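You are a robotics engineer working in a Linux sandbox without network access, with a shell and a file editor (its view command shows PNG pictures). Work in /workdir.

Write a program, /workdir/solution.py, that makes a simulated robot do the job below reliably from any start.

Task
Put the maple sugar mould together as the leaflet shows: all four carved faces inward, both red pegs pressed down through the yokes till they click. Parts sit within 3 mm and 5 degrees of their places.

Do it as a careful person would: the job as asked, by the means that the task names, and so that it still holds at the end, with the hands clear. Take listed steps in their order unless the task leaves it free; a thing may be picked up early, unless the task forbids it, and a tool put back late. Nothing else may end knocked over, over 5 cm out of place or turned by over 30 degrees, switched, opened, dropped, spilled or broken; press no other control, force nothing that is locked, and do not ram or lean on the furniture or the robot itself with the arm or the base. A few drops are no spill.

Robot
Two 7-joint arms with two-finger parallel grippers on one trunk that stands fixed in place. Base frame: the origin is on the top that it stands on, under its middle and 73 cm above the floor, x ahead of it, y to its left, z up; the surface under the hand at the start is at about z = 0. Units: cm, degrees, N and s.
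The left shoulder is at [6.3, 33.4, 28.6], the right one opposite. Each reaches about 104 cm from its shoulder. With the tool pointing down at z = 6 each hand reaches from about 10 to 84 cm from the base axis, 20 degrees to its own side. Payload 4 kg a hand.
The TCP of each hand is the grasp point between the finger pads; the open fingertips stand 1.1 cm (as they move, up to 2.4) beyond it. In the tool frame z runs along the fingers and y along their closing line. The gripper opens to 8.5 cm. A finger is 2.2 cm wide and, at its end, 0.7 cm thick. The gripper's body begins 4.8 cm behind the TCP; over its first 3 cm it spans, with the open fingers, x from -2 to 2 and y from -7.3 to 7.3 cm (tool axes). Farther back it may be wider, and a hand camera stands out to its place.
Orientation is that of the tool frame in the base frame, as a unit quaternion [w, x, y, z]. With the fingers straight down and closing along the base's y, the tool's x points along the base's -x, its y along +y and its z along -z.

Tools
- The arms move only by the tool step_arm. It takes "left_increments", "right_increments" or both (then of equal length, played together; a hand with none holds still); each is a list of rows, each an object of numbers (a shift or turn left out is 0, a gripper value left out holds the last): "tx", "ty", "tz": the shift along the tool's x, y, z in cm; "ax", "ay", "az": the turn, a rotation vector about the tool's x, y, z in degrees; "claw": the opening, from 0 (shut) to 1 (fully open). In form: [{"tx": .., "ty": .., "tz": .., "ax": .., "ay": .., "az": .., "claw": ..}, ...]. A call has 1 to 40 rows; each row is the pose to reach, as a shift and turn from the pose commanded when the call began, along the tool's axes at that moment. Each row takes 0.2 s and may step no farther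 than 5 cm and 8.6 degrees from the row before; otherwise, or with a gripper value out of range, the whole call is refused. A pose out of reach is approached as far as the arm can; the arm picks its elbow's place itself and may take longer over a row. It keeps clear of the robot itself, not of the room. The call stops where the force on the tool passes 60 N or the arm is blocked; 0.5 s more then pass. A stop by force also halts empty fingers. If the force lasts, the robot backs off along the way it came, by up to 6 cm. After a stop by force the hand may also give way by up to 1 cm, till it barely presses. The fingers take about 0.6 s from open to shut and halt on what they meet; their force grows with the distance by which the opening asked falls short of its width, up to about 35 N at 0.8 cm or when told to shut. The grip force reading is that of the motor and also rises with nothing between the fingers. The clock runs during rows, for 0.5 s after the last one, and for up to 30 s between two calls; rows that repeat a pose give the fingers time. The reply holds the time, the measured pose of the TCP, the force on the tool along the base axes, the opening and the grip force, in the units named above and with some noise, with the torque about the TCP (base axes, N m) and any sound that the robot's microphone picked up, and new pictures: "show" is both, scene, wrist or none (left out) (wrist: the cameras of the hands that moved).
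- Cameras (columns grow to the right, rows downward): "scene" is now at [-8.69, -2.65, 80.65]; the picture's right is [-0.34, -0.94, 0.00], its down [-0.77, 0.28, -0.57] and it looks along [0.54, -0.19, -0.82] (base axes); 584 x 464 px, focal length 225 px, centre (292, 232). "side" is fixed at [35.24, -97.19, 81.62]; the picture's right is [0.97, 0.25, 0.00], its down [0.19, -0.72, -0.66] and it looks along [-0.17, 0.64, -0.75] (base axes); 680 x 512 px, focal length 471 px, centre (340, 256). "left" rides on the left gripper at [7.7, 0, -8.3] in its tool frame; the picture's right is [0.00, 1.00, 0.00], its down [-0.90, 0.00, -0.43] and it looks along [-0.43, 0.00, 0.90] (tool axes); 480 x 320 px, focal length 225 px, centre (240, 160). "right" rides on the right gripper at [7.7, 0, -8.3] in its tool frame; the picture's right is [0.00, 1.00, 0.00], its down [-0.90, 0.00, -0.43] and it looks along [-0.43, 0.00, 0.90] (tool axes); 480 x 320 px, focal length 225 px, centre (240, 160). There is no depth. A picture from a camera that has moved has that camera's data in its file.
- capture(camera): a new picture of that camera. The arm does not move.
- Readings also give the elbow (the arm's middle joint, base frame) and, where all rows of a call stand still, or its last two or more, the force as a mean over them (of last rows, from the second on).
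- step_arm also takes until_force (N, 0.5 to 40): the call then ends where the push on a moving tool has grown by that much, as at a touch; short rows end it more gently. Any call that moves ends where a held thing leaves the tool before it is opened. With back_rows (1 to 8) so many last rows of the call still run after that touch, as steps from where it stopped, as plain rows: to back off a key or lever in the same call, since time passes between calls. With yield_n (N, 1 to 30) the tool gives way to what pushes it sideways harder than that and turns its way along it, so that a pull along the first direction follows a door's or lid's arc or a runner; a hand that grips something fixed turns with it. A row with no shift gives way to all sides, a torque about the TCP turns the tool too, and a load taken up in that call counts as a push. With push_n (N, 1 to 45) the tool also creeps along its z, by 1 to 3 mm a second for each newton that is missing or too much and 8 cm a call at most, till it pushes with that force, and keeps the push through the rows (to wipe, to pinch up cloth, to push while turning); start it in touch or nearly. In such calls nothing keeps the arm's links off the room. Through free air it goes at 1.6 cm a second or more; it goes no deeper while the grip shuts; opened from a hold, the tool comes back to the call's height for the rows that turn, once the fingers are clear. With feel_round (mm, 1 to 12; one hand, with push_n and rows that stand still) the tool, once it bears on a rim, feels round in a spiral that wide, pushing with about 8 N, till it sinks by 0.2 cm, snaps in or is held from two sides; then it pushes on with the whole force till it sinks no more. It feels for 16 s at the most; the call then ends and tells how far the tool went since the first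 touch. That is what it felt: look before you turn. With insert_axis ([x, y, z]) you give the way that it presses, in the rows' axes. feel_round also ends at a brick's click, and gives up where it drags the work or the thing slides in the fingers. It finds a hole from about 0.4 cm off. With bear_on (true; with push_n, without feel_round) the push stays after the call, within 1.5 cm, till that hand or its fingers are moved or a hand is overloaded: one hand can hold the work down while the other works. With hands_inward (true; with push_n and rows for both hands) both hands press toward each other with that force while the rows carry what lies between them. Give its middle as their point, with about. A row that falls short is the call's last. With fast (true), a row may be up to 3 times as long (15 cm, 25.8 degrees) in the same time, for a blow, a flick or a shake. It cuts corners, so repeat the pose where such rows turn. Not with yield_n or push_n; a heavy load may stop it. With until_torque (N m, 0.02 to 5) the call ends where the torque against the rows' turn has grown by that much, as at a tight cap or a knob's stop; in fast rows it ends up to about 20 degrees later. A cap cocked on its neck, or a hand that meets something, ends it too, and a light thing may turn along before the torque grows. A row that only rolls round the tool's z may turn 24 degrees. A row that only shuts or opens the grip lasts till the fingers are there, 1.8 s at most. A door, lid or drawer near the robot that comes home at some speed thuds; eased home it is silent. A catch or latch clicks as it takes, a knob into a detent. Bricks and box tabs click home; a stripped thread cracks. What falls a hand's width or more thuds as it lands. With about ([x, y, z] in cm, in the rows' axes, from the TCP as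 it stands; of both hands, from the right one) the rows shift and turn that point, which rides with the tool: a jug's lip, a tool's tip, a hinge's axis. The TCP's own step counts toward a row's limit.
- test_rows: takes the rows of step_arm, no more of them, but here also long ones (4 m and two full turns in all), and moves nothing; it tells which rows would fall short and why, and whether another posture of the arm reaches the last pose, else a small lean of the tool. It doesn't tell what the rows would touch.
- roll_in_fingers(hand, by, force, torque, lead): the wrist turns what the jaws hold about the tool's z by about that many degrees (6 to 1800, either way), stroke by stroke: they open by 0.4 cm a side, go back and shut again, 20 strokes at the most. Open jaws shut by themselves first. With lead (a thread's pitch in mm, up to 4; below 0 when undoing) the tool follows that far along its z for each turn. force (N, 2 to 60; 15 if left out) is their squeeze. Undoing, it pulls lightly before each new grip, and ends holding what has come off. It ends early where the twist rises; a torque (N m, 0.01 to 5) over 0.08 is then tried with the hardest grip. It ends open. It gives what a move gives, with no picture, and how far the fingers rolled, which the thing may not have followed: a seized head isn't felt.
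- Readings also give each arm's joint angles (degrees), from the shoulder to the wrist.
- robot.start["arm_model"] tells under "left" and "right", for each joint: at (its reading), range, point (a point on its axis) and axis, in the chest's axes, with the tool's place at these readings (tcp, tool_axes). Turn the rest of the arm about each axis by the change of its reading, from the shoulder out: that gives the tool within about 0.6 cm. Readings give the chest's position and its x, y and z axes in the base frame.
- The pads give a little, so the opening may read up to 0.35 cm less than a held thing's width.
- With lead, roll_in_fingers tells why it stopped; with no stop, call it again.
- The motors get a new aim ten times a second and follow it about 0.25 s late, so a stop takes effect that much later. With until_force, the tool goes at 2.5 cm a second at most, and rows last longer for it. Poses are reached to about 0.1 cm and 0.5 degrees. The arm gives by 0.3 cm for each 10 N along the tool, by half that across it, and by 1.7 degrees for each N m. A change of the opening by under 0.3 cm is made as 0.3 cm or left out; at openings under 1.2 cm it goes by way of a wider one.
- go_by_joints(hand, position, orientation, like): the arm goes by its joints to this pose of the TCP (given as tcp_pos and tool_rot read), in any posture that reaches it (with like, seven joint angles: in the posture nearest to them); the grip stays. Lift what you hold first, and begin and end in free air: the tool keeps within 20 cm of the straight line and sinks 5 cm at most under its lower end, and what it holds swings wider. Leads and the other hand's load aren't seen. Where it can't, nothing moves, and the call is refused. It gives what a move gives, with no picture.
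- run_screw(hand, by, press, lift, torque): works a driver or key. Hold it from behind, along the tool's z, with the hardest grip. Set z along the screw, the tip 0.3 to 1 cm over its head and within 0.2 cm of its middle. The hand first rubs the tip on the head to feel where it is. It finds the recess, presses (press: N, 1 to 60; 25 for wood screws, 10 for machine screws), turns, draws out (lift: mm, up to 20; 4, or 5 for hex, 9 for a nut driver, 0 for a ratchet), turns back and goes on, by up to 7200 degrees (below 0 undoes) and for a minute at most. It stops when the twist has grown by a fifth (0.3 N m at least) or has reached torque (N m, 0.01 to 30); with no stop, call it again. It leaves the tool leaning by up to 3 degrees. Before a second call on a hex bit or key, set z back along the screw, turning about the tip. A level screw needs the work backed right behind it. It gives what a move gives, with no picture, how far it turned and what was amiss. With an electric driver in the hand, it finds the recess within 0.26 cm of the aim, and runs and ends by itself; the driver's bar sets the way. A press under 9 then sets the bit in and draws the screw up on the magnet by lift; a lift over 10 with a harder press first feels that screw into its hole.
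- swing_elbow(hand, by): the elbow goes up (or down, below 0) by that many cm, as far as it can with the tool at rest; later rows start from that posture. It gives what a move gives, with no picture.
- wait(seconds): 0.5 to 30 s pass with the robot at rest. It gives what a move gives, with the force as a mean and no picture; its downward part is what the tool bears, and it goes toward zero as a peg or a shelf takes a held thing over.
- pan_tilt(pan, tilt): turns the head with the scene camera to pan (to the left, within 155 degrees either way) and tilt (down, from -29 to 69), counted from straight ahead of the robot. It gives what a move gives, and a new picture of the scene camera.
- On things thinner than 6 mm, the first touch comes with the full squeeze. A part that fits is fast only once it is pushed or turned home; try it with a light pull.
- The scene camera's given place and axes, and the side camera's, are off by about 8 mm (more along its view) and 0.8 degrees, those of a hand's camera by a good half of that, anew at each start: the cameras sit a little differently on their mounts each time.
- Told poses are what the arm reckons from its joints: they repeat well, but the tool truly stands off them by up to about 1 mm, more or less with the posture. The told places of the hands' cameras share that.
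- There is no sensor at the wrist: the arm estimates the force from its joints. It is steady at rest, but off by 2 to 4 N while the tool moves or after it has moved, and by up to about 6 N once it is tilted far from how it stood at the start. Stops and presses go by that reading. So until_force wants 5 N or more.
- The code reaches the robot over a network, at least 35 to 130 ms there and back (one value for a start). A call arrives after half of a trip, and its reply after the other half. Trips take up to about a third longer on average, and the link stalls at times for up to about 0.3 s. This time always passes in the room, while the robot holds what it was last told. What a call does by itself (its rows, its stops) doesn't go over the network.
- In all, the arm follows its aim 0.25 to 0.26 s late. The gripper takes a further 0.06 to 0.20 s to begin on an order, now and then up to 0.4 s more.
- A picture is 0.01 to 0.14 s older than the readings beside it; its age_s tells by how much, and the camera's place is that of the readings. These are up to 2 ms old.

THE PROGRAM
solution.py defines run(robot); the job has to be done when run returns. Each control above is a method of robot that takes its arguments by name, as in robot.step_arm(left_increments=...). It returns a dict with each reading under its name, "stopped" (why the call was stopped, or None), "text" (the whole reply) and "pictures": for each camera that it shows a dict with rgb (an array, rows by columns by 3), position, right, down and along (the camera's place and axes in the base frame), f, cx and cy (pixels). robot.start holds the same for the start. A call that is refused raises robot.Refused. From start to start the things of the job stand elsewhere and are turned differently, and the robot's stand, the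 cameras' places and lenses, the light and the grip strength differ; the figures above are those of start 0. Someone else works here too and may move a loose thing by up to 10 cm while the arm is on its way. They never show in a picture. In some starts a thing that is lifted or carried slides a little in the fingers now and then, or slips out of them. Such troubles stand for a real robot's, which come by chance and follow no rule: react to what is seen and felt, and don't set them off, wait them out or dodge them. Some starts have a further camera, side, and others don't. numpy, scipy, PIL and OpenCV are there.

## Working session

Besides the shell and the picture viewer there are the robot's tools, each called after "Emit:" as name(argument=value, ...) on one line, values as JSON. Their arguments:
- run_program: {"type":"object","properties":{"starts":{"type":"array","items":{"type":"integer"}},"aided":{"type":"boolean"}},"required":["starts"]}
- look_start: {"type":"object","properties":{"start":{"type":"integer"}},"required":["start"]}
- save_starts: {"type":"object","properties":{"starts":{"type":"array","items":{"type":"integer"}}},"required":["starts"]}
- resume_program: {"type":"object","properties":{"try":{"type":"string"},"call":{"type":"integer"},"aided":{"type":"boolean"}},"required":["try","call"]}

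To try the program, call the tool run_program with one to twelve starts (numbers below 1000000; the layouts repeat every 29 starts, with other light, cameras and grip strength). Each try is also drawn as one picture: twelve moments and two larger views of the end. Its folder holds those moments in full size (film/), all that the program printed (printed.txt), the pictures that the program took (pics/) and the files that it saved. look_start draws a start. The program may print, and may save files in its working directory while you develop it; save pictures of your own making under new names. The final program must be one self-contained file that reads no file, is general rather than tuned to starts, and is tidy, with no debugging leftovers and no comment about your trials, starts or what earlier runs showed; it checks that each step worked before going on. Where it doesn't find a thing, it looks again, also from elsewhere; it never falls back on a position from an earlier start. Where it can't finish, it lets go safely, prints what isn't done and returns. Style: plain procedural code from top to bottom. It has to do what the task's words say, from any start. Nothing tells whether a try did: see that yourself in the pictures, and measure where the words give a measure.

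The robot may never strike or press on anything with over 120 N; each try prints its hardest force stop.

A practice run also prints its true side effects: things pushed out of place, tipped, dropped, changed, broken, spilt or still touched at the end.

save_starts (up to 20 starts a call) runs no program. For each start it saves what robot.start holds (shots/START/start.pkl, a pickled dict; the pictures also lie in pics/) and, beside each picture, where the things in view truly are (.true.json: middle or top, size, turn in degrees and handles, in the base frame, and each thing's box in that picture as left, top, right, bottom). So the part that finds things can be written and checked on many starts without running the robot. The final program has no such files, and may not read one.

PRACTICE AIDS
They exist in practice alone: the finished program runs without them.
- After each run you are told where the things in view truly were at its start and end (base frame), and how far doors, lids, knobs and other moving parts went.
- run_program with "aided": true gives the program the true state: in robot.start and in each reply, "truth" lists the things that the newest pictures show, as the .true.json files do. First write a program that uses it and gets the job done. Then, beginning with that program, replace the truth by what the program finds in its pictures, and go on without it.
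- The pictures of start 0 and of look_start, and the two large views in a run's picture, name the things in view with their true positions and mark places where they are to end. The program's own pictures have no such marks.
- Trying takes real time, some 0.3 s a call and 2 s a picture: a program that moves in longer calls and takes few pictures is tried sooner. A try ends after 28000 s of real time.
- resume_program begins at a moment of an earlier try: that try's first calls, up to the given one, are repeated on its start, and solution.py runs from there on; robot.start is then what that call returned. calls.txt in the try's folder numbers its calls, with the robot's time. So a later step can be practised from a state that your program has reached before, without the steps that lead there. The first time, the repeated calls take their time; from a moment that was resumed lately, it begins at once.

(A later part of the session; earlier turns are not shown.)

```bash
cd /workdir && cat dev/off.py; grep -n "" runs/018_start110/log.txt | awk -F'[][ ]' '$2>=780 && $2<=920' | cut -c1-220 | head -70
```

```text
import pickle,numpy as np,sys,glob,json,cv2,time,types
np.set_printoptions(precision=3,suppress=True,linewidth=170)
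S=types.ModuleType('S')
import os
src=''.join(open(f).read() for f in sorted(glob.glob('/workdir/src/*.py')))
open('/tmp/S_cat.py','w').write(src);cv2.setNumThreads(1)
S.note=lambda *a:print(*a) if os.environ.get("V") else None
exec(compile(src,'/tmp/S_cat.py','exec'),S.__dict__)
KIND={'mould base':'base','mould side':'side','mould end':'end','notched yoke':'yoke','locking peg':'peg','peg block':'block','plastic tumbler':'tumbler','water pitcher':'pitcher','leaflet':'leaflet'}
def truth(n):
    out={}
    for f in glob.glob(f'/workdir/shots/{n%29}/pics/*.true.json'):
        for t in json.load(open(f))['things']:
            if t['name'] in KIND: out[(t['name'],tuple(t['centre']))]=t
    return [thing_of(t) for t in out.values()]
def thing_of(t):
    k=KIND[t['name']]
    return dict(kind=k,hand=None,held=None,pose=S.pose((*t['centre'][:2],t['foot_top_z'][0]),(0,0,t['yaw']+(90 if k=='yoke' else 0)))@S.pose((2.45*(k=='pitcher'),0,0)))
def load(n):
    V,st=pickle.load(open(glob.glob(f'/workdir/runs/00[5-9]_start{n}/survey.pkl')[0],'rb'))
    S.STATE.clear();S.STATE.update(things=[],wall=58.,askew={h:np.eye(4) for h in S.HANDS},mount={})
    S.read_arm_models(st)
    for h in S.HANDS:
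        t=np.mean([S.twist(S.inverse(v['tool'])@S.camera_pose(v['pic'])) for v in V if v['hand']==h],0); S.STATE['mount'][h]=S.pose(t[:3],t[3:])
    views=[]
    for v in V:
        S.STATE['reading']={**{h+'_joint angles':v['joints'][h] for h in S.HANDS},**{h+'_width':v['width'] for h in S.HANDS}}
        views.append(S.make_view(v['hand'],v['pic']))
    return views
def draw(view,things,sc=2,cover=True):
    im=np.clip(view['image'],0,255).astype(np.uint8)[:,:,::-1].copy()
    if cover: im[view['cover']<900]=im[view['cover']<900]*.6+np.array([100,0,0])
    im=cv2.resize(im,None,fx=sc,fy=sc,interpolation=cv2.INTER_CUBIC)
    for t in things:
        p,w,tr=S.clear_edges(view,t)
        if len(p)==0: continue
        u=S.project(view,S.apply(S.pose_in(view,t),p))[0]
        for a,b in zip(u,tr):
            x,y=((a+.5)*sc-.5).round().astype(int); 
            if sc>3: cv2.circle(im,(int(x),int(y)),1,(0,255,0) if b>.5 else (255,255,0),-1)
            else: im[y,x]=(0,255,0) if b>.5 else (255,255,0)
    return im[::-1,::-1]
def sheet(ims,cols,out):
    ims=list(ims)
    while len(ims)%cols: ims.append(ims[0]*0)
    cv2.imwrite(out,np.vstack([np.hstack(ims[i:i+cols]) for i in range(0,len(ims),cols)]))
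def show(t): 
    p=t['pose'];return f"{t['kind']}({p[0,3]:.2f},{p[1,3]:.2f},{np.degrees(np.arctan2(p[1,0],p[0,0])):.1f}) m{t.get('match',0):.2f} n{t.get('count',0):.0f}"
346:[781 2373s] refit yoke [ 0.012 -0.001  0.02  -0.    -0.052 -0.003] 0.767 236.900
347:[783 2375s] refit yoke [ 0.004 -0.001  0.02   0.    -0.006 -0.002] 0.746 218.000
348:[784 2377s] picked [-0.019 -0.028 -0.031 -0.246 -0.032  0.256] 3.030
349:[787 2384s] watch 17 107.036
350:[790 2389s] held [-0.009 -0.046  0.095 -0.005 -0.886  0.007] 0.686 0.686 297.900 1
351:[790 2389s] around [('block', (0.9), 100)]
352:[792 2398s] STOP step_arm stopped in row 12 (right hand): the force on the tool changed by as much as was asked; the commanded pose now lies on th
353:[792 2398s] put down 0.031
354:[796 2402s] refit yoke [-0.041 -0.    -0.037 -0.    -0.26  -0.   ] 0.943 223.300
355:[796 2402s] plan yoke right 105.191 [  0.814   1.86    1.5    87.752 -23.513 -23.513] stage [ 25.25  -13.299   5.6   -90.729 -52.382 -90.729]
356:[800 2430s] refit yoke [ 0.109 -0.     0.002  0.    -0.052  0.   ] 0.923 187.100
357:[800 2430s] around [('yoke', (0.91), 186)]
358:[802 2434s] refit yoke [-0.072 -0.     0.004 -0.    -0.037  0.001] 0.925 214.000
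359:[804 2436s] refit yoke [-0.061 -0.     0.006  0.    -0.004  0.002] 0.882 193.700
360:[805 2438s] picked [-0.067  0.063  0.084  0.061  0.257  0.263] 2.990
361:[810 2448s] DROP left the tool travel yoke [ 26.41 -12.48  15.57]
362:[811 2450s] SOUND heard: thud
363:[812 2452s] FAILED
364:[848 2567s] seated? end [-0.057  0.088  0.086  0.227  0.633 -0.252] 0.750 0.743 1169.200
365:[848 2567s] seated? end [ 0.021 -0.127  0.069 -0.763 -0.556  0.233] 0.814 0.811 880.700
366:[848 2567s] seated? yoke [ 0.034  0.079  0.013  0.868 -0.01  -0.705] 0.867 0.855 1661.300
367:[848 2567s] found side []
368:[848 2567s] found block [((0.95), 1179, [34.0, -28.0, -0.0, -0.0, -0.1, -87.8])]
369:[848 2567s] found end []
370:[848 2567s] found yoke [((0.86), 1836, [23.5, -10.3, -0.0, 0.0, 0.0, -68.0])]
371:[848 2567s] found peg [ 33.882 -25.532   9.34 ] [ 33.93  -25.546   0.565  -0.039  -0.105 -87.8  ] 0.000
372:[848 2567s] found peg [ 34.12  -30.595   9.333] [ 34.122 -30.542   0.573  -0.039  -0.105 -87.8  ] 0.000
373:[865 2636s] seated? end [-0.054  0.07   0.068  0.068  0.477 -0.397] 0.774 0.758 1774.800
374:[865 2636s] seated? end [ 0.007 -0.064  0.073 -0.411 -0.4   -0.242] 0.810 0.809 1477.600
375:[865 2636s] seated? yoke [ 0.021  0.037  0.043  0.289  0.223 -0.715] 0.866 0.880 2804.600
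376:[865 2636s] found side []
377:[865 2636s] found block [((0.95), 1197, [34.0, -28.1, -0.0, -0.0, -0.1, -87.8])]
378:[865 2636s] found end []
379:[865 2636s] found yoke [((0.8), 2720, [23.5, -10.4, -0.0, 0.0, 0.0, -68.1])]
380:[865 2636s] found peg [ 33.892 -25.549   9.362] [ 33.947 -25.557   0.567  -0.041  -0.112 -87.813] 0.000
381:[865 2636s] found peg [ 34.134 -30.604   9.332] [ 34.138 -30.554   0.575  -0.041  -0.112 -87.813] 0.000
382:[865 2636s] plan yoke left 21.683 [   5.45     0.       3.186 -180.       0.       0.   ] mould [26.112 23.178  5.981  0.118 -0.147  1.99 ]
383:[871 2668s] refit yoke [-0.109  0.076 -0.     0.    -0.     0.19 ] 0.909 186.000
384:[871 2668s] around [('yoke', (0.9), 186)]
385:[873 2672s] refit yoke [-0.039 -0.022 -0.     0.    -0.001  0.179] 0.683 170.200
386:[875 2675s] refit yoke [-0.041 -0.016 -0.    -0.    -0.     0.011] 0.555 121.800
387:[875 2675s] DOUBT yoke 0.555 121.800
388:[876 2676s] picked [-0.01   0.055 -0.007  0.117 -0.004  0.043] 2.010
389:[880 2684s] watch 25 104.784
390:[883 2689s] SLID [ 0.116  0.026 -0.163  0.008  0.204 -0.05 ] 0.624 0.624 195.500 85
391:[883 2689s] mould [((0.75), 466), ((0.9), 406), ((0.85), 262), ((0.85), 129), ((0.81), 182), ((0.85), 376), ((0.69), 190)] [ 0.005  0.027 -0.008  0.009 -0.028 -0.048]
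392:[883 2689s] miss [-0.153  0.034 -4.     0.008  0.15  -0.379]
393:[886 2694s] held [-0.092  0.02   0.114  0.003  0.076  0.005] 0.654 0.654 171.300 1
394:[886 2694s] mould [((0.67), 443), ((0.89), 309), ((0.88), 227), ((0.79), 129), ((0.85), 158), ((0.87), 323), ((0.76), 163)] [-0.057  0.025  0.058  0.002  0.256 -0.03 ]
395:[886 2694s] miss [ 0.033 -0.092 -0.634  0.     0.419  0.049]
396:[889 2696s] held [-0.104  0.027  0.127  0.003  0.118 -0.003] 0.662 0.662 168.300 1
397:[889 2696s] mould [((0.67), 440), ((0.93), 294), ((0.9), 213), ((0.81), 128), ((0.86), 153), ((0.88), 309), ((0.73), 160)] [-0.065  0.033  0.074  0.001  0.276 -0.039]
398:[889 2696s] miss [-0.028 -0.079 -0.452  0.122 -0.232 -0.189]
399:[890 2697s] last [ 0.103  0.022 -0.01  -0.333  0.003 -0.186]
400:[891 2700s] STOP step_arm stopped in row 10 (left hand): the force on the tool changed by as much as was asked; the commanded pose now lies on the
401:[892 2708s] felt -0.470 [-1.9 -2.2  4.8]
402:[893 2709s] STOP step_arm stopped in row 4 (left hand): the force on the tool changed by as much as was asked; the commanded pose now lies on the 
403:[895 2709s] held [-0.06   0.04   0.059 -0.     0.084 -0.043] 0.675 0.675 158.600 1
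404:[895 2709s] mould [((0.75), 435), ((0.89), 279), ((0.94), 203), ((0.76), 124), ((0.81), 145), ((0.86), 281), ((0.79), 152)] [-0.027  0.04   0.024  0.001  0.163 -0.055]
405:[895 2709s] down 0 [ 0.021  0.017  1.035  0.036 -0.009  0.267] 1.036 [-1.  -0.5  0.2]
406:[898 2711s] held [-0.064  0.025  0.076  0.003 -0.219 -0.017] 0.615 0.615 171.300 1
407:[898 2711s] mould [((0.69), 447), ((0.89), 321), ((0.84), 228), ((0.75), 129), ((0.82), 159), ((0.87), 320), ((0.67), 167)] [-0.038  0.027  0.03   0.003  0.046 -0.034]
408:[898 2711s] miss [ 0.23  -0.131 -0.839 -0.721 -0.273 -0.029]
409:[901 2713s] held [-0.082  0.033  0.117 -0.    -0.535 -0.021] 0.690 0.690 165.200 1
410:[901 2713s] mould [((0.7), 441), ((0.89), 292), ((0.92), 210), ((0.82), 126), ((0.8), 151), ((0.85), 313), ((0.76), 159)] [-0.039  0.036  0.016 -0.003  0.042 -0.046]
411:[901 2713s] miss [ 0.014  0.008 -0.582  0.109 -0.146 -0.325]
412:[902 2715s] STOP step_arm stopped in row 2 (left hand): the force on the tool changed by as much as was asked; the commanded pose now lies on the 
413:[902 2715s] last [-0.097  0.012 -0.477  0.349  0.539  0.132]
414:[902 2715s] FAILED
415:[905 2717s] seated? end [ 0.002 -0.192 -0.008 -0.985  0.578  3.493] 0.754 0.831 119.500
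```

```bash
cd /workdir && export OMP_NUM_THREADS=1; python3 dev/see.py runs/018_start110 882 883 894 895 -s 1.7 -c 2; grep -n "FAILED\|plan \|DROP\|down " runs/018_start110/log.txt | cut -c1-200 | sed -n 30,90p
```

```text
316:[696 2052s] plan yoke right 65.942 [  5.886   0.      3.129 178.46   -0.    -23.495] mould [26.232 23.178  5.979  0.092 -0.101  1.871]
324:[711 2098s] FAILED
343:[775 2322s] plan yoke right 20.093 [  0.     -1.628   1.5     0.    127.279 127.279] stage [  26.     -10.5      1.       0.    -127.279  127.279]
353:[792 2398s] put down 0.031
355:[796 2402s] plan yoke right 105.191 [  0.814   1.86    1.5    87.752 -23.513 -23.513] stage [ 25.25  -13.299   5.6   -90.729 -52.382 -90.729]
361:[810 2448s] DROP left the tool travel yoke [ 26.41 -12.48  15.57]
363:[812 2452s] FAILED
382:[865 2636s] plan yoke left 21.683 [   5.45     0.       3.186 -180.       0.       0.   ] mould [26.112 23.178  5.981  0.118 -0.147  1.99 ]
405:[895 2709s] down 0 [ 0.021  0.017  1.035  0.036 -0.009  0.267] 1.036 [-1.  -0.5  0.2]
414:[902 2715s] FAILED
418:[905 2717s] plan yoke left 63.410 [   5.384    0.036    3.033 -179.997    0.072    0.378] mould [26.228 22.93   5.979  0.14  -0.166  1.563]
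431:[917 2734s] FAILED
435:[920 2736s] plan yoke left 1.251 [  5.321   0.04    2.998 179.985  -0.08    2.129] stage [ 26. -12.   0.   0.   0. 150.]
440:[927 2776s] put down 0.123
442:[931 2780s] plan yoke right 35.335 [   5.45     0.       3.186 -180.       0.       0.   ] mould [  26.241   23.203    5.971    0.255    0.216 -178.371]
464:[961 2861s] down 0 [-0.057 -0.057  1.348  0.247  4.5    0.185] 1.791 [0.2 2.5 3.2]
477:[973 2885s] down 1 [ 0.088 -0.048  1.053  0.164  0.301  0.559] 1.085 [0.3 1.5 3.5]
490:[986 2909s] down 2 [-0.02  -0.033  1.037  0.08   0.317  0.755] 1.070 [1.8 1.4 5.4]
503:[999 2932s] down 3 [ 0.067 -0.019  1.025 -0.285  0.094  0.42 ] 1.039 [1.5 2.  3.9]
516:[1011 2955s] down 4 [ 0.002 -0.046  1.053  0.046  0.341  0.467] 1.087 [1.4 0.4 5.7]
529:[1024 2980s] down 5 [ 0.023 -0.052  1.365 -0.378  4.751  0.937] 1.835 [-0.3  1.7  2.2]
542:[1037 3006s] down 6 [ 0.045 -0.059  1.049 -0.03   0.401  0.702] 1.089 [0.9 2.1 3.6]
555:[1050 3030s] down 7 [-0.015 -0.111  1.333  0.025  4.681  0.569] 1.791 [0.1 1.5 3.4]
568:[1063 3054s] down 8 [ 0.083 -0.075  1.054 -0.296  0.339  0.429] 1.092 [1.1 1.3 4. ]
581:[1075 3079s] down 9 [ 0.091 -0.123  1.069  0.055  0.306  0.37 ] 1.100 [0.3 0.6 4.1]
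594:[1088 3104s] down 10 [ 0.024 -0.124  1.097 -0.31   0.819  0.603] 1.183 [0.1 0.5 2.7]
607:[1101 3131s] down 11 [ 0.259 -0.108  1.078  0.074  0.421  0.858] 1.120 [2.8 1.4 2.6]
620:[1114 3158s] down 12 [-0.17  -0.049  1.315  0.156  3.96   0.505] 1.705 [1.1 3.6 3.1]
623:[1117 3162s] FAILED
627:[1120 3167s] plan yoke right 43.547 [  4.855  -0.006   3.032 177.658   0.005  28.915] stage [ 26. -12.   0.  -0.  -0. -90.]
632:[1126 3207s] put down 2.792
633:[1126 3207s] FAILED
652:[1181 3394s] FAILED
```

View /tmp/a.png

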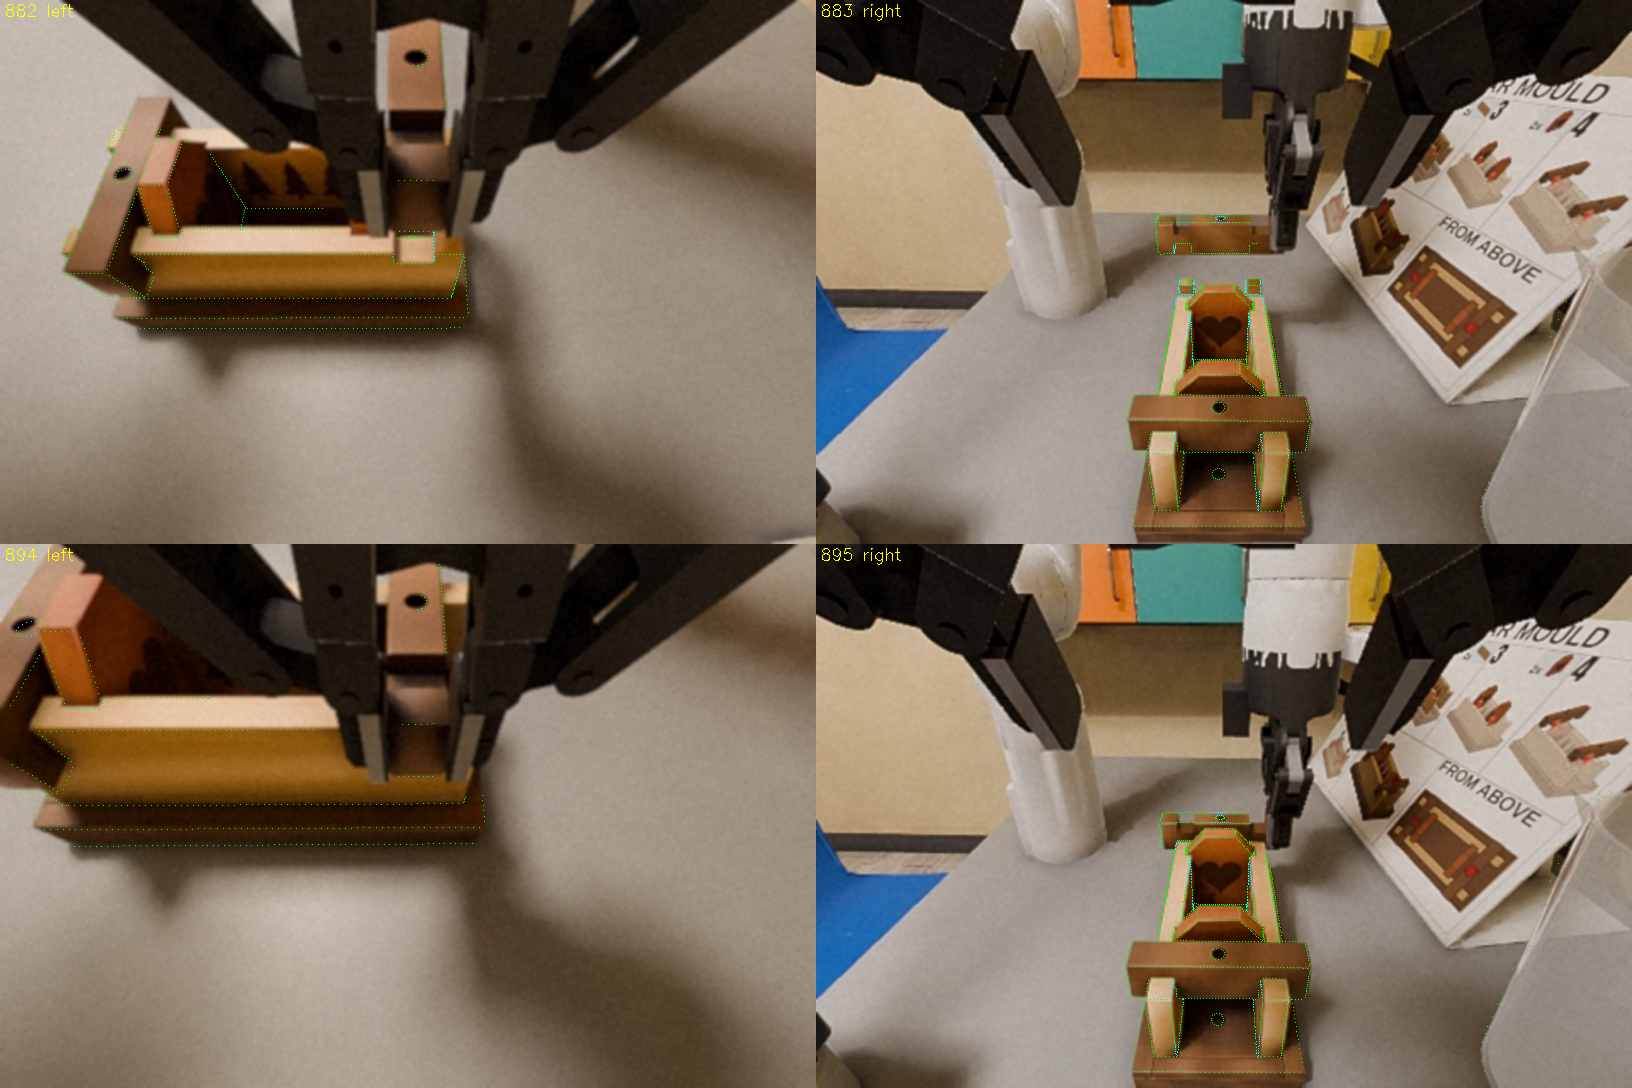

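```bash
cd /workdir && export OMP_NUM_THREADS=1; sed -n 442,492p runs/018_start110/log.txt | cut -c1-230; python3 dev/see.py runs/018_start110 972 973 985 986 -s 1.7 -c 2; tail -30 runs/018_start110/printed.txt | cut -c1-300; ls runs/018_start110
```

```text
[931 2780s] plan yoke right 35.335 [   5.45     0.       3.186 -180.       0.       0.   ] mould [  26.241   23.203    5.971    0.255    0.216 -178.371]
[936 2812s] refit yoke [-0.106  0.09  -0.    -0.    -0.     0.137] 0.951 177.500
[936 2812s] around [('yoke', (0.95), 177)]
[938 2816s] refit yoke [-0.033  0.01  -0.     0.    -0.    -0.038] 0.742 174.700
[940 2819s] refit yoke [-0.016  0.007 -0.     0.     0.     0.089] 0.645 124.800
[941 2820s] picked [ 0.024 -0.001 -0.033  0.024  0.2   -0.401] 2.010
[944 2828s] watch 14 91.902
[948 2836s] held [ 0.038  0.009 -0.1   -0.003  0.487 -0.06 ] 0.508 0.508 245.800 85
[948 2836s] mould [((0.82), 484), ((0.81), 274), ((0.87), 401), ((0.65), 93), ((0.77), 87), ((0.87), 197), ((0.57), 244)] [ 0.011  0.01  -0.047 -0.004  0.161 -0.065]
[948 2836s] miss [-0.034  0.307 -3.961  0.023  0.262  0.133]
[951 2840s] held [ 0.047  0.022 -0.126  0.002  0.462 -0.066] 0.534 0.534 209.700 85
[951 2840s] mould [((0.8), 460), ((0.69), 218), ((0.74), 334), ((0.0), 21), ((0.8), 134), ((0.9), 237), ((0.59), 207)] [ 0.014  0.023 -0.07   0.001  0.14  -0.064]
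[951 2840s] miss [-0.062 -0.043 -0.625 -0.002  0.239  0.386]
[954 2844s] held [ 0.037  0.026 -0.111 -0.001  0.453 -0.066] 0.482 0.482 208.600 85
[954 2844s] mould [((0.76), 446), ((0.68), 220), ((0.73), 310), ((0.38), 40), ((0.76), 133), ((0.89), 224), ((0.53), 209)] [ 0.009  0.028 -0.062 -0.001  0.161 -0.062]
[954 2844s] miss [ 0.039 -0.005 -0.507 -0.036  0.239  0.166]
[955 2848s] last [ 0.047  0.027 -0.553 -0.055 -0.677 -0.064]
[956 2850s] STOP step_arm stopped in row 6 (right hand): the force on the tool changed by as much as was asked; the commanded pose now lies on the
[957 2858s] felt -0.700 [-0.1  4.1  2.1]
[959 2861s] STOP step_arm stopped in row 3 (right hand): the force on the tool changed by as much as was asked; the commanded pose now lies on the
[961 2861s] SLID [ 0.167  0.006 -0.028 -0.002 -3.683 -0.011] 0.525 0.316 241.700 85
[961 2861s] mould [((0.75), 443), ((0.79), 209), ((0.78), 293), ((0.58), 61), ((0.76), 125), ((0.83), 189), ((0.59), 244)] [-0.004  0.007 -0.016 -0.001  0.161 -0.015]
[961 2861s] down 0 [-0.057 -0.057  1.348  0.247  4.5    0.185] 1.791 [0.2 2.5 3.2]
[964 2865s] held [ 0.061 -0.012 -0.042  0.002  0.047  0.029] 0.503 0.503 245.900 85
[964 2865s] mould [((0.78), 475), ((0.68), 219), ((0.74), 327), ((0.12), 36), ((0.72), 143), ((0.89), 253), ((0.52), 246)] [ 0.038 -0.011 -0.017  0.002  0.019  0.018]
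[964 2865s] miss [ 0.29   0.034 -1.707 -0.226 -4.618 -0.272]
[967 2869s] held [-0.026  0.007  0.041  0.001 -0.495 -0.001] 0.493 0.493 206.900 85
[967 2869s] mould [((0.75), 440), ((0.75), 212), ((0.77), 298), ((0.46), 45), ((0.72), 131), ((0.86), 209), ((0.54), 202)] [-0.013  0.007  0.008 -0.    -0.122  0.001]
[967 2869s] miss [ 0.064  0.027 -0.306  0.457  0.073  0.367]
[968 2873s] last [-0.031  0.05   0.034 -0.328 -0.024 -0.233]
[969 2875s] STOP step_arm stopped in row 10 (right hand): the force on the tool changed by as much as was asked; the commanded pose now lies on th
[970 2883s] felt -0.480 [-0.6  2.6  5.6]
[971 2885s] STOP step_arm stopped in row 5 (right hand): the force on the tool changed by as much as was asked; the commanded pose now lies on the
[973 2885s] held [ 0.018  0.003 -0.026  0.003 -0.266 -0.011] 0.603 0.603 214.700 85
[973 2885s] mould [((0.75), 447), ((0.85), 206), ((0.79), 283), ((0.63), 68), ((0.76), 132), ((0.89), 181), ((0.68), 205)] [ 0.003  0.004 -0.024  0.004 -0.121 -0.007]
[973 2885s] down 1 [ 0.088 -0.048  1.053  0.164  0.301  0.559] 1.085 [0.3 1.5 3.5]
[976 2889s] held [-0.004 -0.003 -0.107  0.001  0.891  0.023] 0.434 0.434 227.700 85
[976 2889s] mould [((0.74), 465), ((0.7), 219), ((0.73), 307), ((0.02), 20), ((0.72), 149), ((0.89), 238), ((0.49), 228)] [-0.029 -0.001 -0.015  0.002  0.148  0.013]
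[976 2889s] miss [-0.164  0.015 -0.749 -0.311  0.71  -0.047]
[979 2893s] held [-0.044  0.     0.053  0.003 -0.515  0.013] 0.446 0.446 228.600 85
[979 2893s] mould [((0.75), 465), ((0.74), 215), ((0.73), 299), ((0.36), 38), ((0.73), 142), ((0.86), 220), ((0.49), 229)] [-0.034  0.001  0.012  0.002 -0.14   0.016]
[979 2893s] miss [-0.028  0.024 -0.515 -0.197 -0.313 -0.098]
[980 2896s] last [ 0.012  0.046 -0.515  0.033 -0.319 -0.091]
[981 2899s] STOP step_arm stopped in row 9 (right hand): the force on the tool changed by as much as was asked; the commanded pose now lies on the
[982 2907s] felt -1.020 [1.1 2.1 7.3]
[984 2909s] STOP step_arm stopped in row 3 (right hand): the force on the tool changed by as much as was asked; the commanded pose now lies on the
[986 2909s] held [ 0.014  0.001  0.006  0.001 -0.68  -0.005] 0.600 0.539 211.700 85
[986 2909s] mould [((0.77), 437), ((0.83), 204), ((0.8), 276), ((0.61), 67), ((0.68), 129), ((0.83), 179), ((0.67), 195)] [-0.     0.002 -0.018  0.002 -0.132 -0.009]
[986 2909s] down 2 [-0.02  -0.033  1.037  0.08   0.317  0.755] 1.070 [1.8 1.4 5.4]
[989 2913s] held [ 0.009 -0.015  0.004  0.001 -0.474  0.014] 0.464 0.464 244.900 85
[989 2913s] mould [((0.77), 467), ((0.67), 219), ((0.76), 315), ((0.0), 24), ((0.75), 145), ((0.89), 247), ((0.51), 242)] [-0.026 -0.014  0.011  0.003 -0.168  0.002]
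TIME CAP
Not done: 1 of the 2 yokes not in place.
Not done: 2 of the 2 pegs not in place.
calls.txt
film
film.png
log.txt
pics
pics.pkl
printed.txt
solution.py
states.pkl
```

View /tmp/a.png

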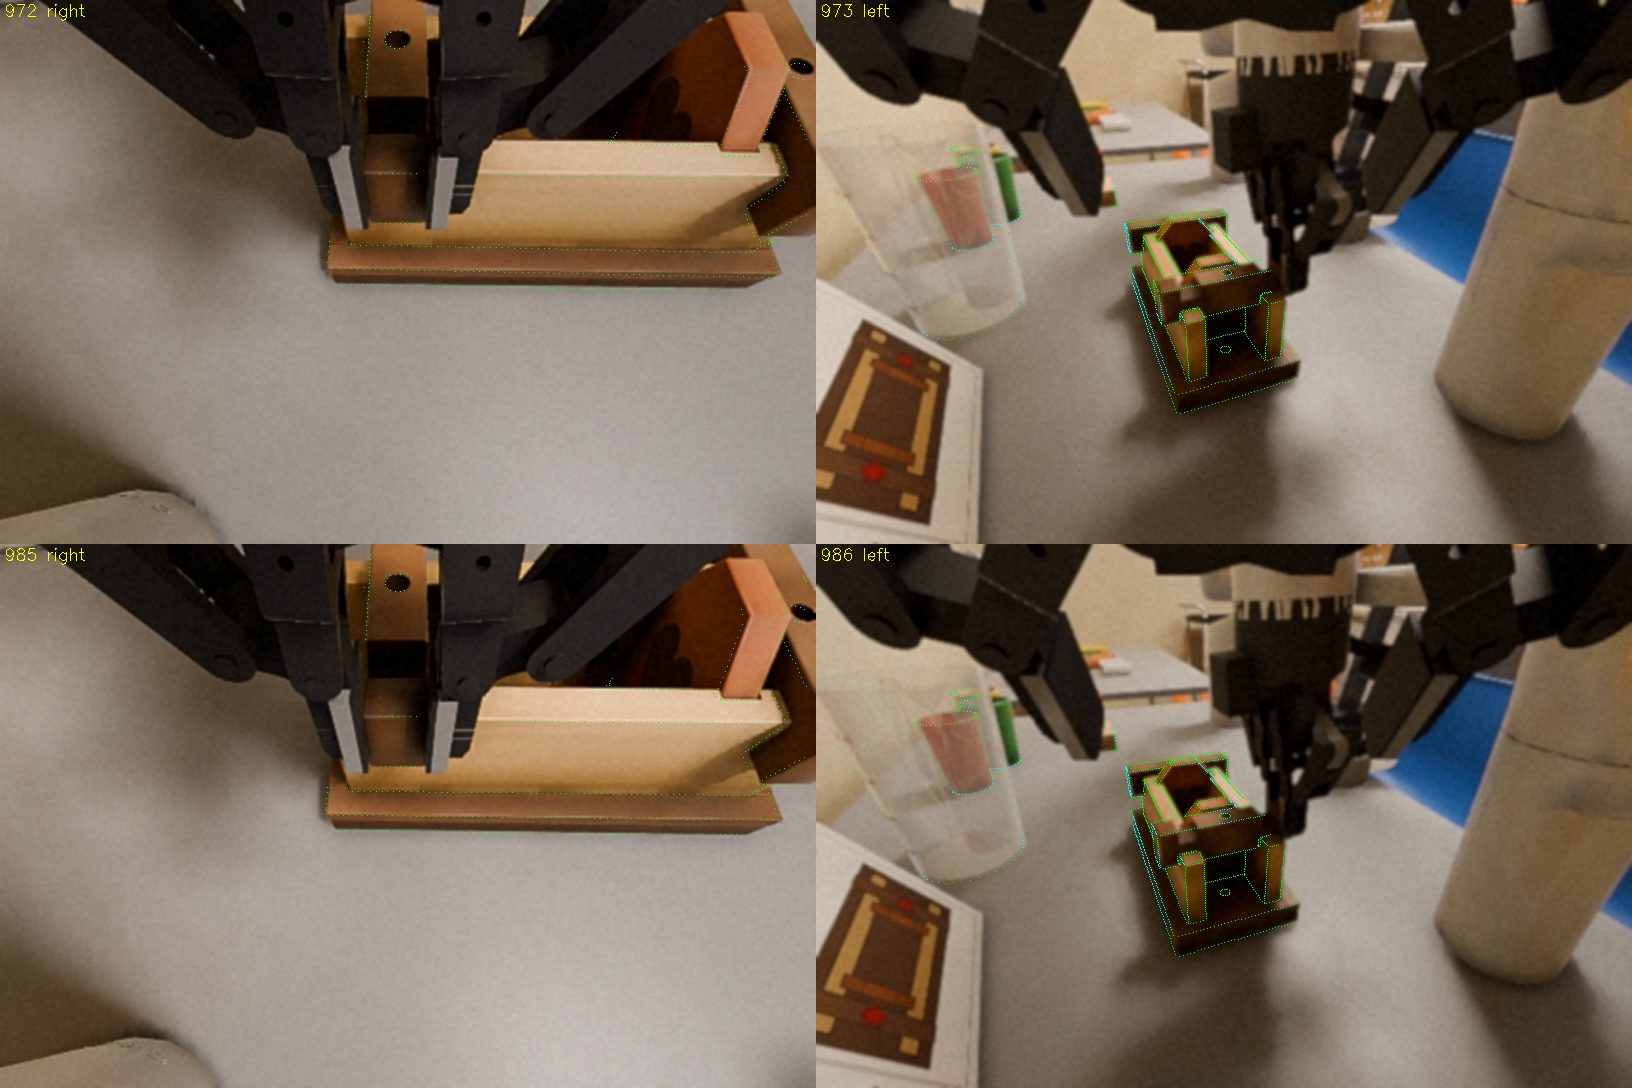

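```bash
cd /workdir && export OMP_NUM_THREADS=1; python3 dev/see.py runs/018_start110 871 936 883 948 -s 1.7 -c 2 -n
```

```text
(no output)
```

View /tmp/a.png

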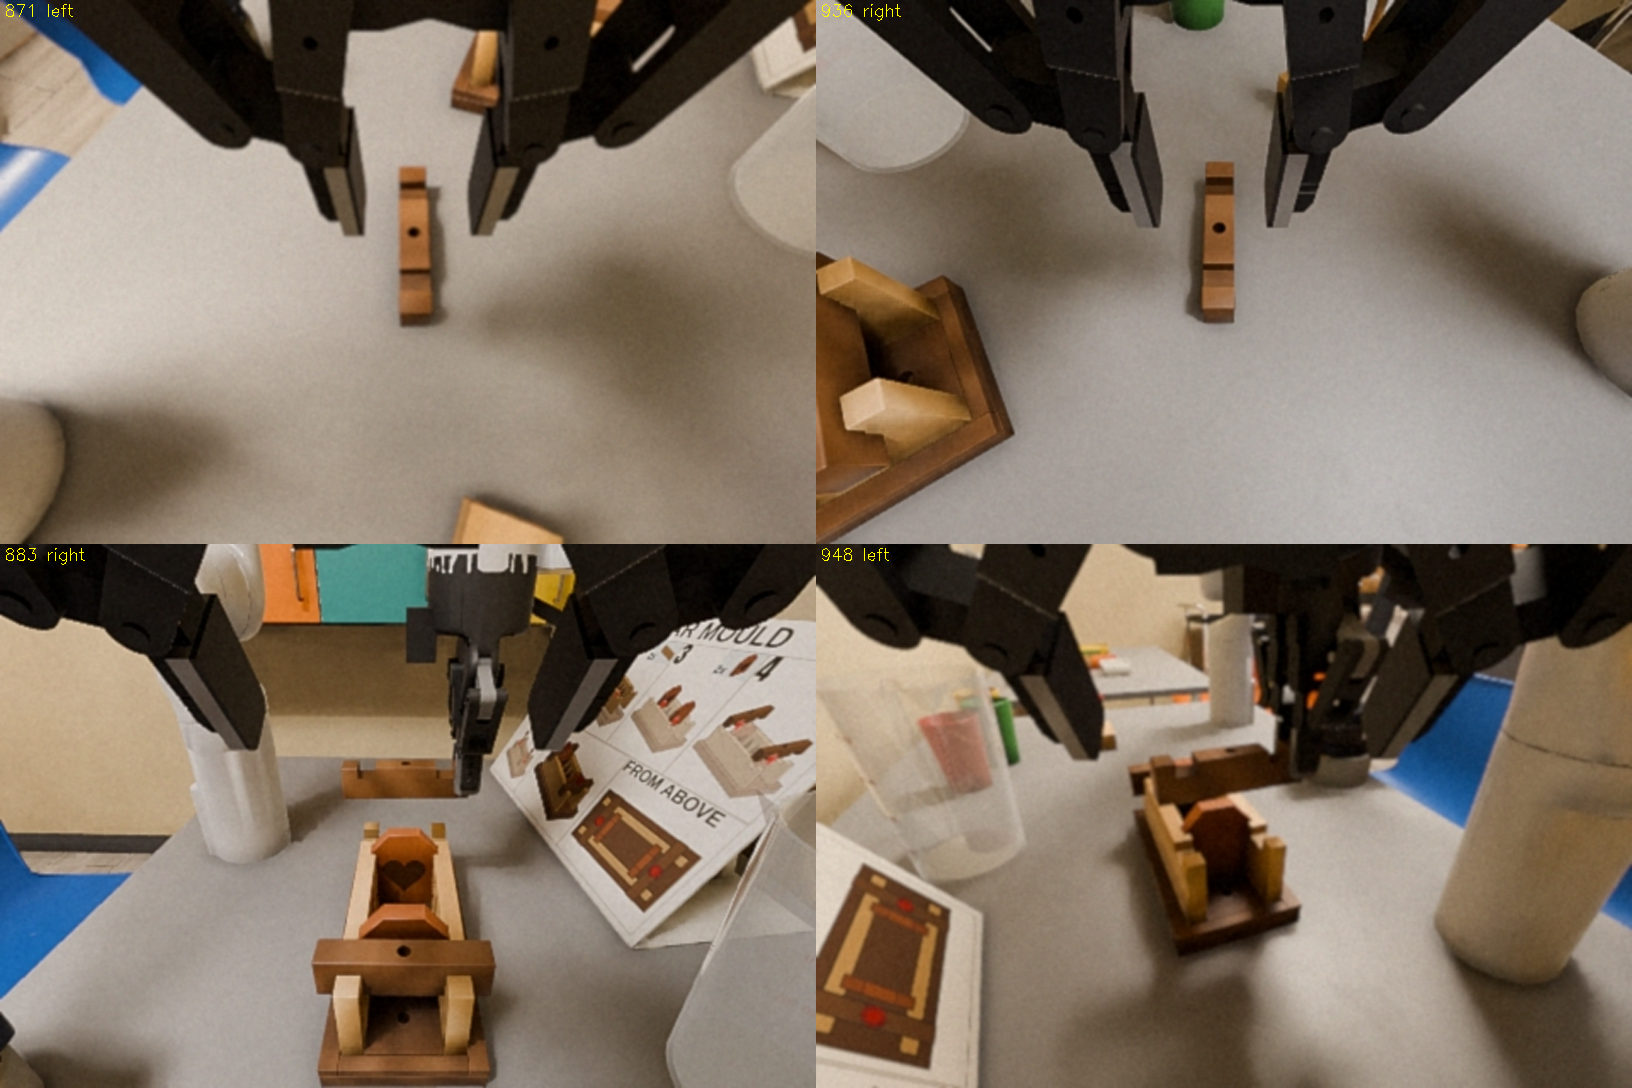

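```bash
cd /workdir && export OMP_NUM_THREADS=1; grep -n "FAILED\|plan \|DROP\|down \|found side" runs/018_start103/log.txt | cut -c1-200 | sed -n 1,50p
```

```text
1:[37 120s] found side [((0.93), 1510, [27.1, 51.1, 0.0, 0.0, 0.0, -104.5]), ((0.89), 1547, [13.4, 49.8, 0.0, -0.0, -0.0, -61.1])]
7:[51 192s] found side [((0.94), 2401, [27.1, 51.1, 0.0, 0.0, 0.0, -104.5]), ((0.87), 2289, [13.4, 49.8, 0.0, -0.0, -0.0, -61.1])]
17:[58 225s] plan side right 132.532 [  1.201   0.      5.801 166.298  -0.    -68.883] mould [  23.713   23.383    1.386    0.029   -0.007 -106.799]
38:[94 306s] down 0 [ 0.004 -0.003  0.123  0.067 -0.248 -0.047] 0.167 [2.9 2.4 0.5]
40:[99 312s] plan side left 69.914 [ -0.439   0.      6.24    0.    165.      0.   ] stage [  26.  -36.    0.   -0.   -0. -150.]
47:[113 354s] FAILED
49:[149 456s] found side [((0.92), 1488, [27.1, 51.4, 0.0, 0.0, 0.0, -104.9])]
56:[165 524s] found side [((0.92), 2253, [27.1, 51.4, 0.0, 0.0, 0.0, -104.9])]
65:[172 556s] plan side right 142.129 [  3.801   0.      5.801 166.298  -0.    -68.883] stage [ 38. -42.   0.  -0.  -0. -90.]
71:[186 611s] FAILED
72:[187 642s] plan side right 58.039 [  3.892  -0.      5.742 166.289  -0.    -68.906] stage [ 38. -42.   0.   0.   0. -60.]
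73:[190 679s] DROP left the tool travel side [22.45 29.2  18.09]
74:[192 683s] FAILED
76:[229 803s] found side [((0.92), 1599, [19.6, 35.2, 2.9, 76.6, 56.0, 56.3]), ((0.69), 2159, [23.4, 22.7, 1.7, -6.4, 8.1, -106.8])]
83:[246 878s] found side [((0.94), 3803, [23.7, 23.4, 1.5, -5.7, 7.7, -106.9]), ((0.9), 2765, [19.6, 35.1, 2.9, 76.6, 56.1, 56.3]), ((0.42), 3023, [37.1, 33.6, 4.6, -22.6, 23.0, -86.5])]
94:[250 935s] plan side right 30.151 [  0.      0.      6.298   0.    180.      0.   ] mould [  23.715   23.412    1.382    0.043   -0.022 -107.091]
113:[277 991s] down 0 [-0.008  0.023  0.053 -0.074 -0.003 -0.269] 0.055 [-0.3  1.   0.5]
116:[282 996s] plan side left 121.866 [  3.521   1.021   3.3    84.923 -35.176 -35.176] stage [ 21.65  -26.858  10.    -46.724 -80.928 -46.724]
125:[304 1072s] put down -0.000
128:[314 1106s] plan side right 113.167 [  -0.849    0.       6.071 -173.867    0.     -46.587] mould [17.196 26.197  1.375 -0.026 -0.04  72.995]
148:[344 1162s] down 0 [ 0.171 -0.028  0.375  0.128 -2.464  0.014] 0.807 [ 1.   1.5 -0.1]
159:[355 1171s] down 1 [ 0.223  0.026  0.382  0.052 -2.563  0.102] 0.830 [1.7 1.9 0. ]
170:[366 1181s] down 2 [ 0.071 -0.029  0.411  0.038 -2.534  0.078] 0.854 [0.6 1.5 2.3]
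181:[377 1190s] down 3 [ 0.087  0.043  0.395 -0.161 -2.557 -0.093] 0.843 [2.  0.7 0.2]
194:[390 1208s] down 4 [ 0.116 -0.001  0.466 -0.078 -2.382  0.306] 0.883 [1.1 0.5 0.7]
207:[403 1228s] down 5 [ 0.29   0.005  0.423 -0.384 -2.543  0.271] 0.871 [ 2.1 -0.5  3.3]
220:[416 1247s] down 6 [ 0.072  0.028  0.399 -0.261 -2.484  0.037] 0.835 [ 1.1 -0.6  1. ]
233:[429 1266s] down 7 [ 0.253  0.027  0.419  0.106 -2.532  0.074] 0.863 [ 1.   1.1 -0.1]
245:[442 1285s] down 8 [ 0.121  0.029  0.429  0.391 -2.573 -0.019] 0.883 [-0.2 -3.1 10.8]
256:[453 1294s] down 9 [ 0.327 -0.022  0.437 -0.293 -2.618 -0.226] 0.898 [ 0.5 -1.3  0.7]
269:[466 1314s] down 10 [-0.043  0.01   0.424 -0.087 -2.514  0.279] 0.864 [ 1.9 -1.   1.4]
280:[477 1323s] down 11 [ 0.386 -0.018  0.451 -0.259 -2.736 -0.03 ] 0.931 [ 0.4 -0.4  3.7]
291:[488 1333s] down 12 [ 0.035  0.003  0.472 -0.125 -2.528  0.198] 0.915 [1.2 0.  1.1]
294:[491 1335s] FAILED
297:[494 1338s] plan side right 32.042 [  0.272   0.018   5.952 179.964  -0.146  -2.552] stage [ 38. -42.   0.   0.   0.  60.]
302:[505 1384s] put down 0.065
304:[509 1388s] plan side right 81.118 [  -8.2      0.       6.298 -180.       0.       0.   ] mould [17.393 26.869  1.37   0.037 -0.139 72.702]
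323:[539 1455s] down 0 [ 0.201  0.022  0.447  0.168 -2.524  0.305] 0.890 [ 2.  -0.8  5.6]
333:[550 1467s] down 1 [ 0.213 -0.014  0.432 -0.215 -2.656 -0.181] 0.898 [2.2 0.3 4.8]
343:[561 1478s] down 2 [ 0.057  0.022  0.444 -0.11  -2.693  0.039] 0.915 [-0.7 -1.4  6.1]
353:[572 1489s] down 3 [ 0.196  0.034  0.439 -0.052 -2.625  0.072] 0.898 [ 0.1 -1.5  5.5]
363:[583 1501s] down 4 [ 0.17  -0.047  0.453 -0.134 -2.637  0.028] 0.915 [ 0.1 -0.8  5.1]
373:[594 1513s] down 5 [ 0.218  0.007  0.441  0.012 -2.619  0.365] 0.898 [-2.3  0.1  4.4]
383:[605 1525s] down 6 [ 0.077 -0.002  0.439  0.146 -2.586 -0.287] 0.893 [0.1 0.8 3.4]
393:[616 1536s] down 7 [ 0.325  0.019  0.443 -0.164 -2.529  0.239] 0.886 [0.7 0.5 1.8]
403:[627 1547s] down 8 [ 0.079 -0.029  0.413 -0.176 -2.572 -0.071] 0.864 [-0.9 -1.3  3.4]
413:[638 1559s] down 9 [ 0.288 -0.029  0.411 -0.37  -2.386 -0.043] 0.832 [1.  0.5 4.2]
423:[649 1570s] down 10 [ 0.155  0.008  0.401 -0.2   -2.383  0.026] 0.820 [-0.4 -1.6  4. ]
433:[660 1581s] down 11 [ 0.358  0.034  0.434  0.247 -1.806  0.328] 0.753 [-0.2 -1.3  3.3]
443:[671 1592s] down 12 [-0.12  -0.01   0.817  0.008 -0.618 -0.271] 0.925 [0.7 0.2 2.7]
```

```bash
cd /workdir && export OMP_NUM_THREADS=1; sed -n 128,160p runs/018_start103/log.txt | cut -c1-200;  python3 dev/see.py runs/018_start103 343 344 538 539 -s 1.7 -c 2
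```

```text
[314 1106s] plan side right 113.167 [  -0.849    0.       6.071 -173.867    0.     -46.587] mould [17.196 26.197  1.375 -0.026 -0.04  72.995]
[319 1116s] refit side [ 0.    -0.138 -0.161 -0.312  0.001  0.   ] 0.834 199.600
[319 1116s] around [('side', (0.83), 200)]
[321 1121s] refit side [-0.001  0.07   0.031  0.634 -0.001  0.002] 0.770 213.100
[323 1123s] refit side [ 0.    -0.019 -0.002 -0.285 -0.    -0.002] 0.873 199.800
[324 1125s] picked [ 0.018  0.055 -0.027  0.067  0.257 -0.41 ] 1.520
[330 1142s] watch 18 108.332
[333 1150s] held [ 0.015  0.005 -0.142  0.055 -0.03  -0.038] 0.862 0.862 537.800 1
[333 1150s] mould [((0.83), 635), ((0.42), 592), ((0.89), 549)] [ 0.021 -0.002 -0.167  0.062 -0.065  0.016]
[333 1150s] miss [ 0.038 -0.396 -8.934 -0.036  0.389 -0.111]
[336 1155s] held [ 0.011  0.007 -0.137  0.027 -0.022 -0.012] 0.906 0.906 504.600 1
[336 1155s] mould [((0.69), 513), ((0.39), 579), ((0.96), 525)] [ 0.015  0.    -0.169  0.039 -0.01   0.034]
[336 1155s] miss [ 0.054 -0.028 -0.643  0.14  -0.092 -0.127]
[339 1156s] held [ 0.013  0.006 -0.124  0.02  -0.057  0.004] 0.882 0.882 515.800 1
[339 1156s] mould [((0.67), 447), ((0.41), 579), ((0.93), 521)] [ 0.017  0.001 -0.144  0.032 -0.078  0.037]
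[339 1156s] miss [-0.01   0.017 -0.399  0.056 -0.12   0.407]
[340 1158s] last [-0.039 -0.026 -0.033 -0.2    0.18  -0.063]
[342 1162s] STOP step_arm stopped in row 3 (right hand): the force on the tool changed by as much as was asked; the commanded pose now lies on the
[344 1162s] SLID [-0.071  0.008 -0.087 -0.     2.28   0.047] 0.847 0.847 410.600 1
[344 1162s] mould [((0.64), 427), ((0.4), 578), ((0.9), 410)] [ 0.003  0.003 -0.047 -0.003  0.018  0.072]
[344 1162s] down 0 [ 0.171 -0.028  0.375  0.128 -2.464  0.014] 0.807 [ 1.   1.5 -0.1]
[347 1164s] held [ 0.008  0.007 -0.028 -0.017 -0.136  0.065] 0.879 0.879 521.800 1
[347 1164s] mould [((0.7), 535), ((0.4), 579), ((0.92), 523)] [ 0.014  0.002 -0.053 -0.02  -0.175  0.1  ]
[347 1164s] miss [-0.168 -0.048 -0.883 -0.139  2.245  0.108]
[350 1166s] held [ 0.004  0.007 -0.031 -0.003 -0.087  0.087] 0.870 0.870 523.500 1
[350 1166s] mould [((0.64), 448), ((0.41), 576), ((0.91), 520)] [ 0.008  0.001 -0.063  0.013 -0.061  0.123]
[350 1166s] miss [-0.019 -0.059 -0.311 -0.171  0.016 -0.504]
[351 1167s] last [ 0.019 -0.045 -0.081 -0.113  0.044 -0.065]
[353 1171s] STOP step_arm stopped in row 3 (right hand): the force on the tool changed by as much as was asked; the commanded pose now lies on the
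[355 1171s] SLID [-0.075  0.001 -0.014  0.015  2.282 -0.03 ] 0.837 0.837 433.000 1
[355 1171s] mould [((0.65), 436), ((0.4), 579), ((0.88), 434)] [-0.    -0.002 -0.02   0.015  0.039 -0.01 ]
[355 1171s] down 1 [ 0.223  0.026  0.382  0.052 -2.563  0.102] 0.830 [1.7 1.9 0. ]
[358 1173s] held [ 0.012 -0.001 -0.038  0.007 -0.183  0.019] 0.863 0.863 531.400 1
```

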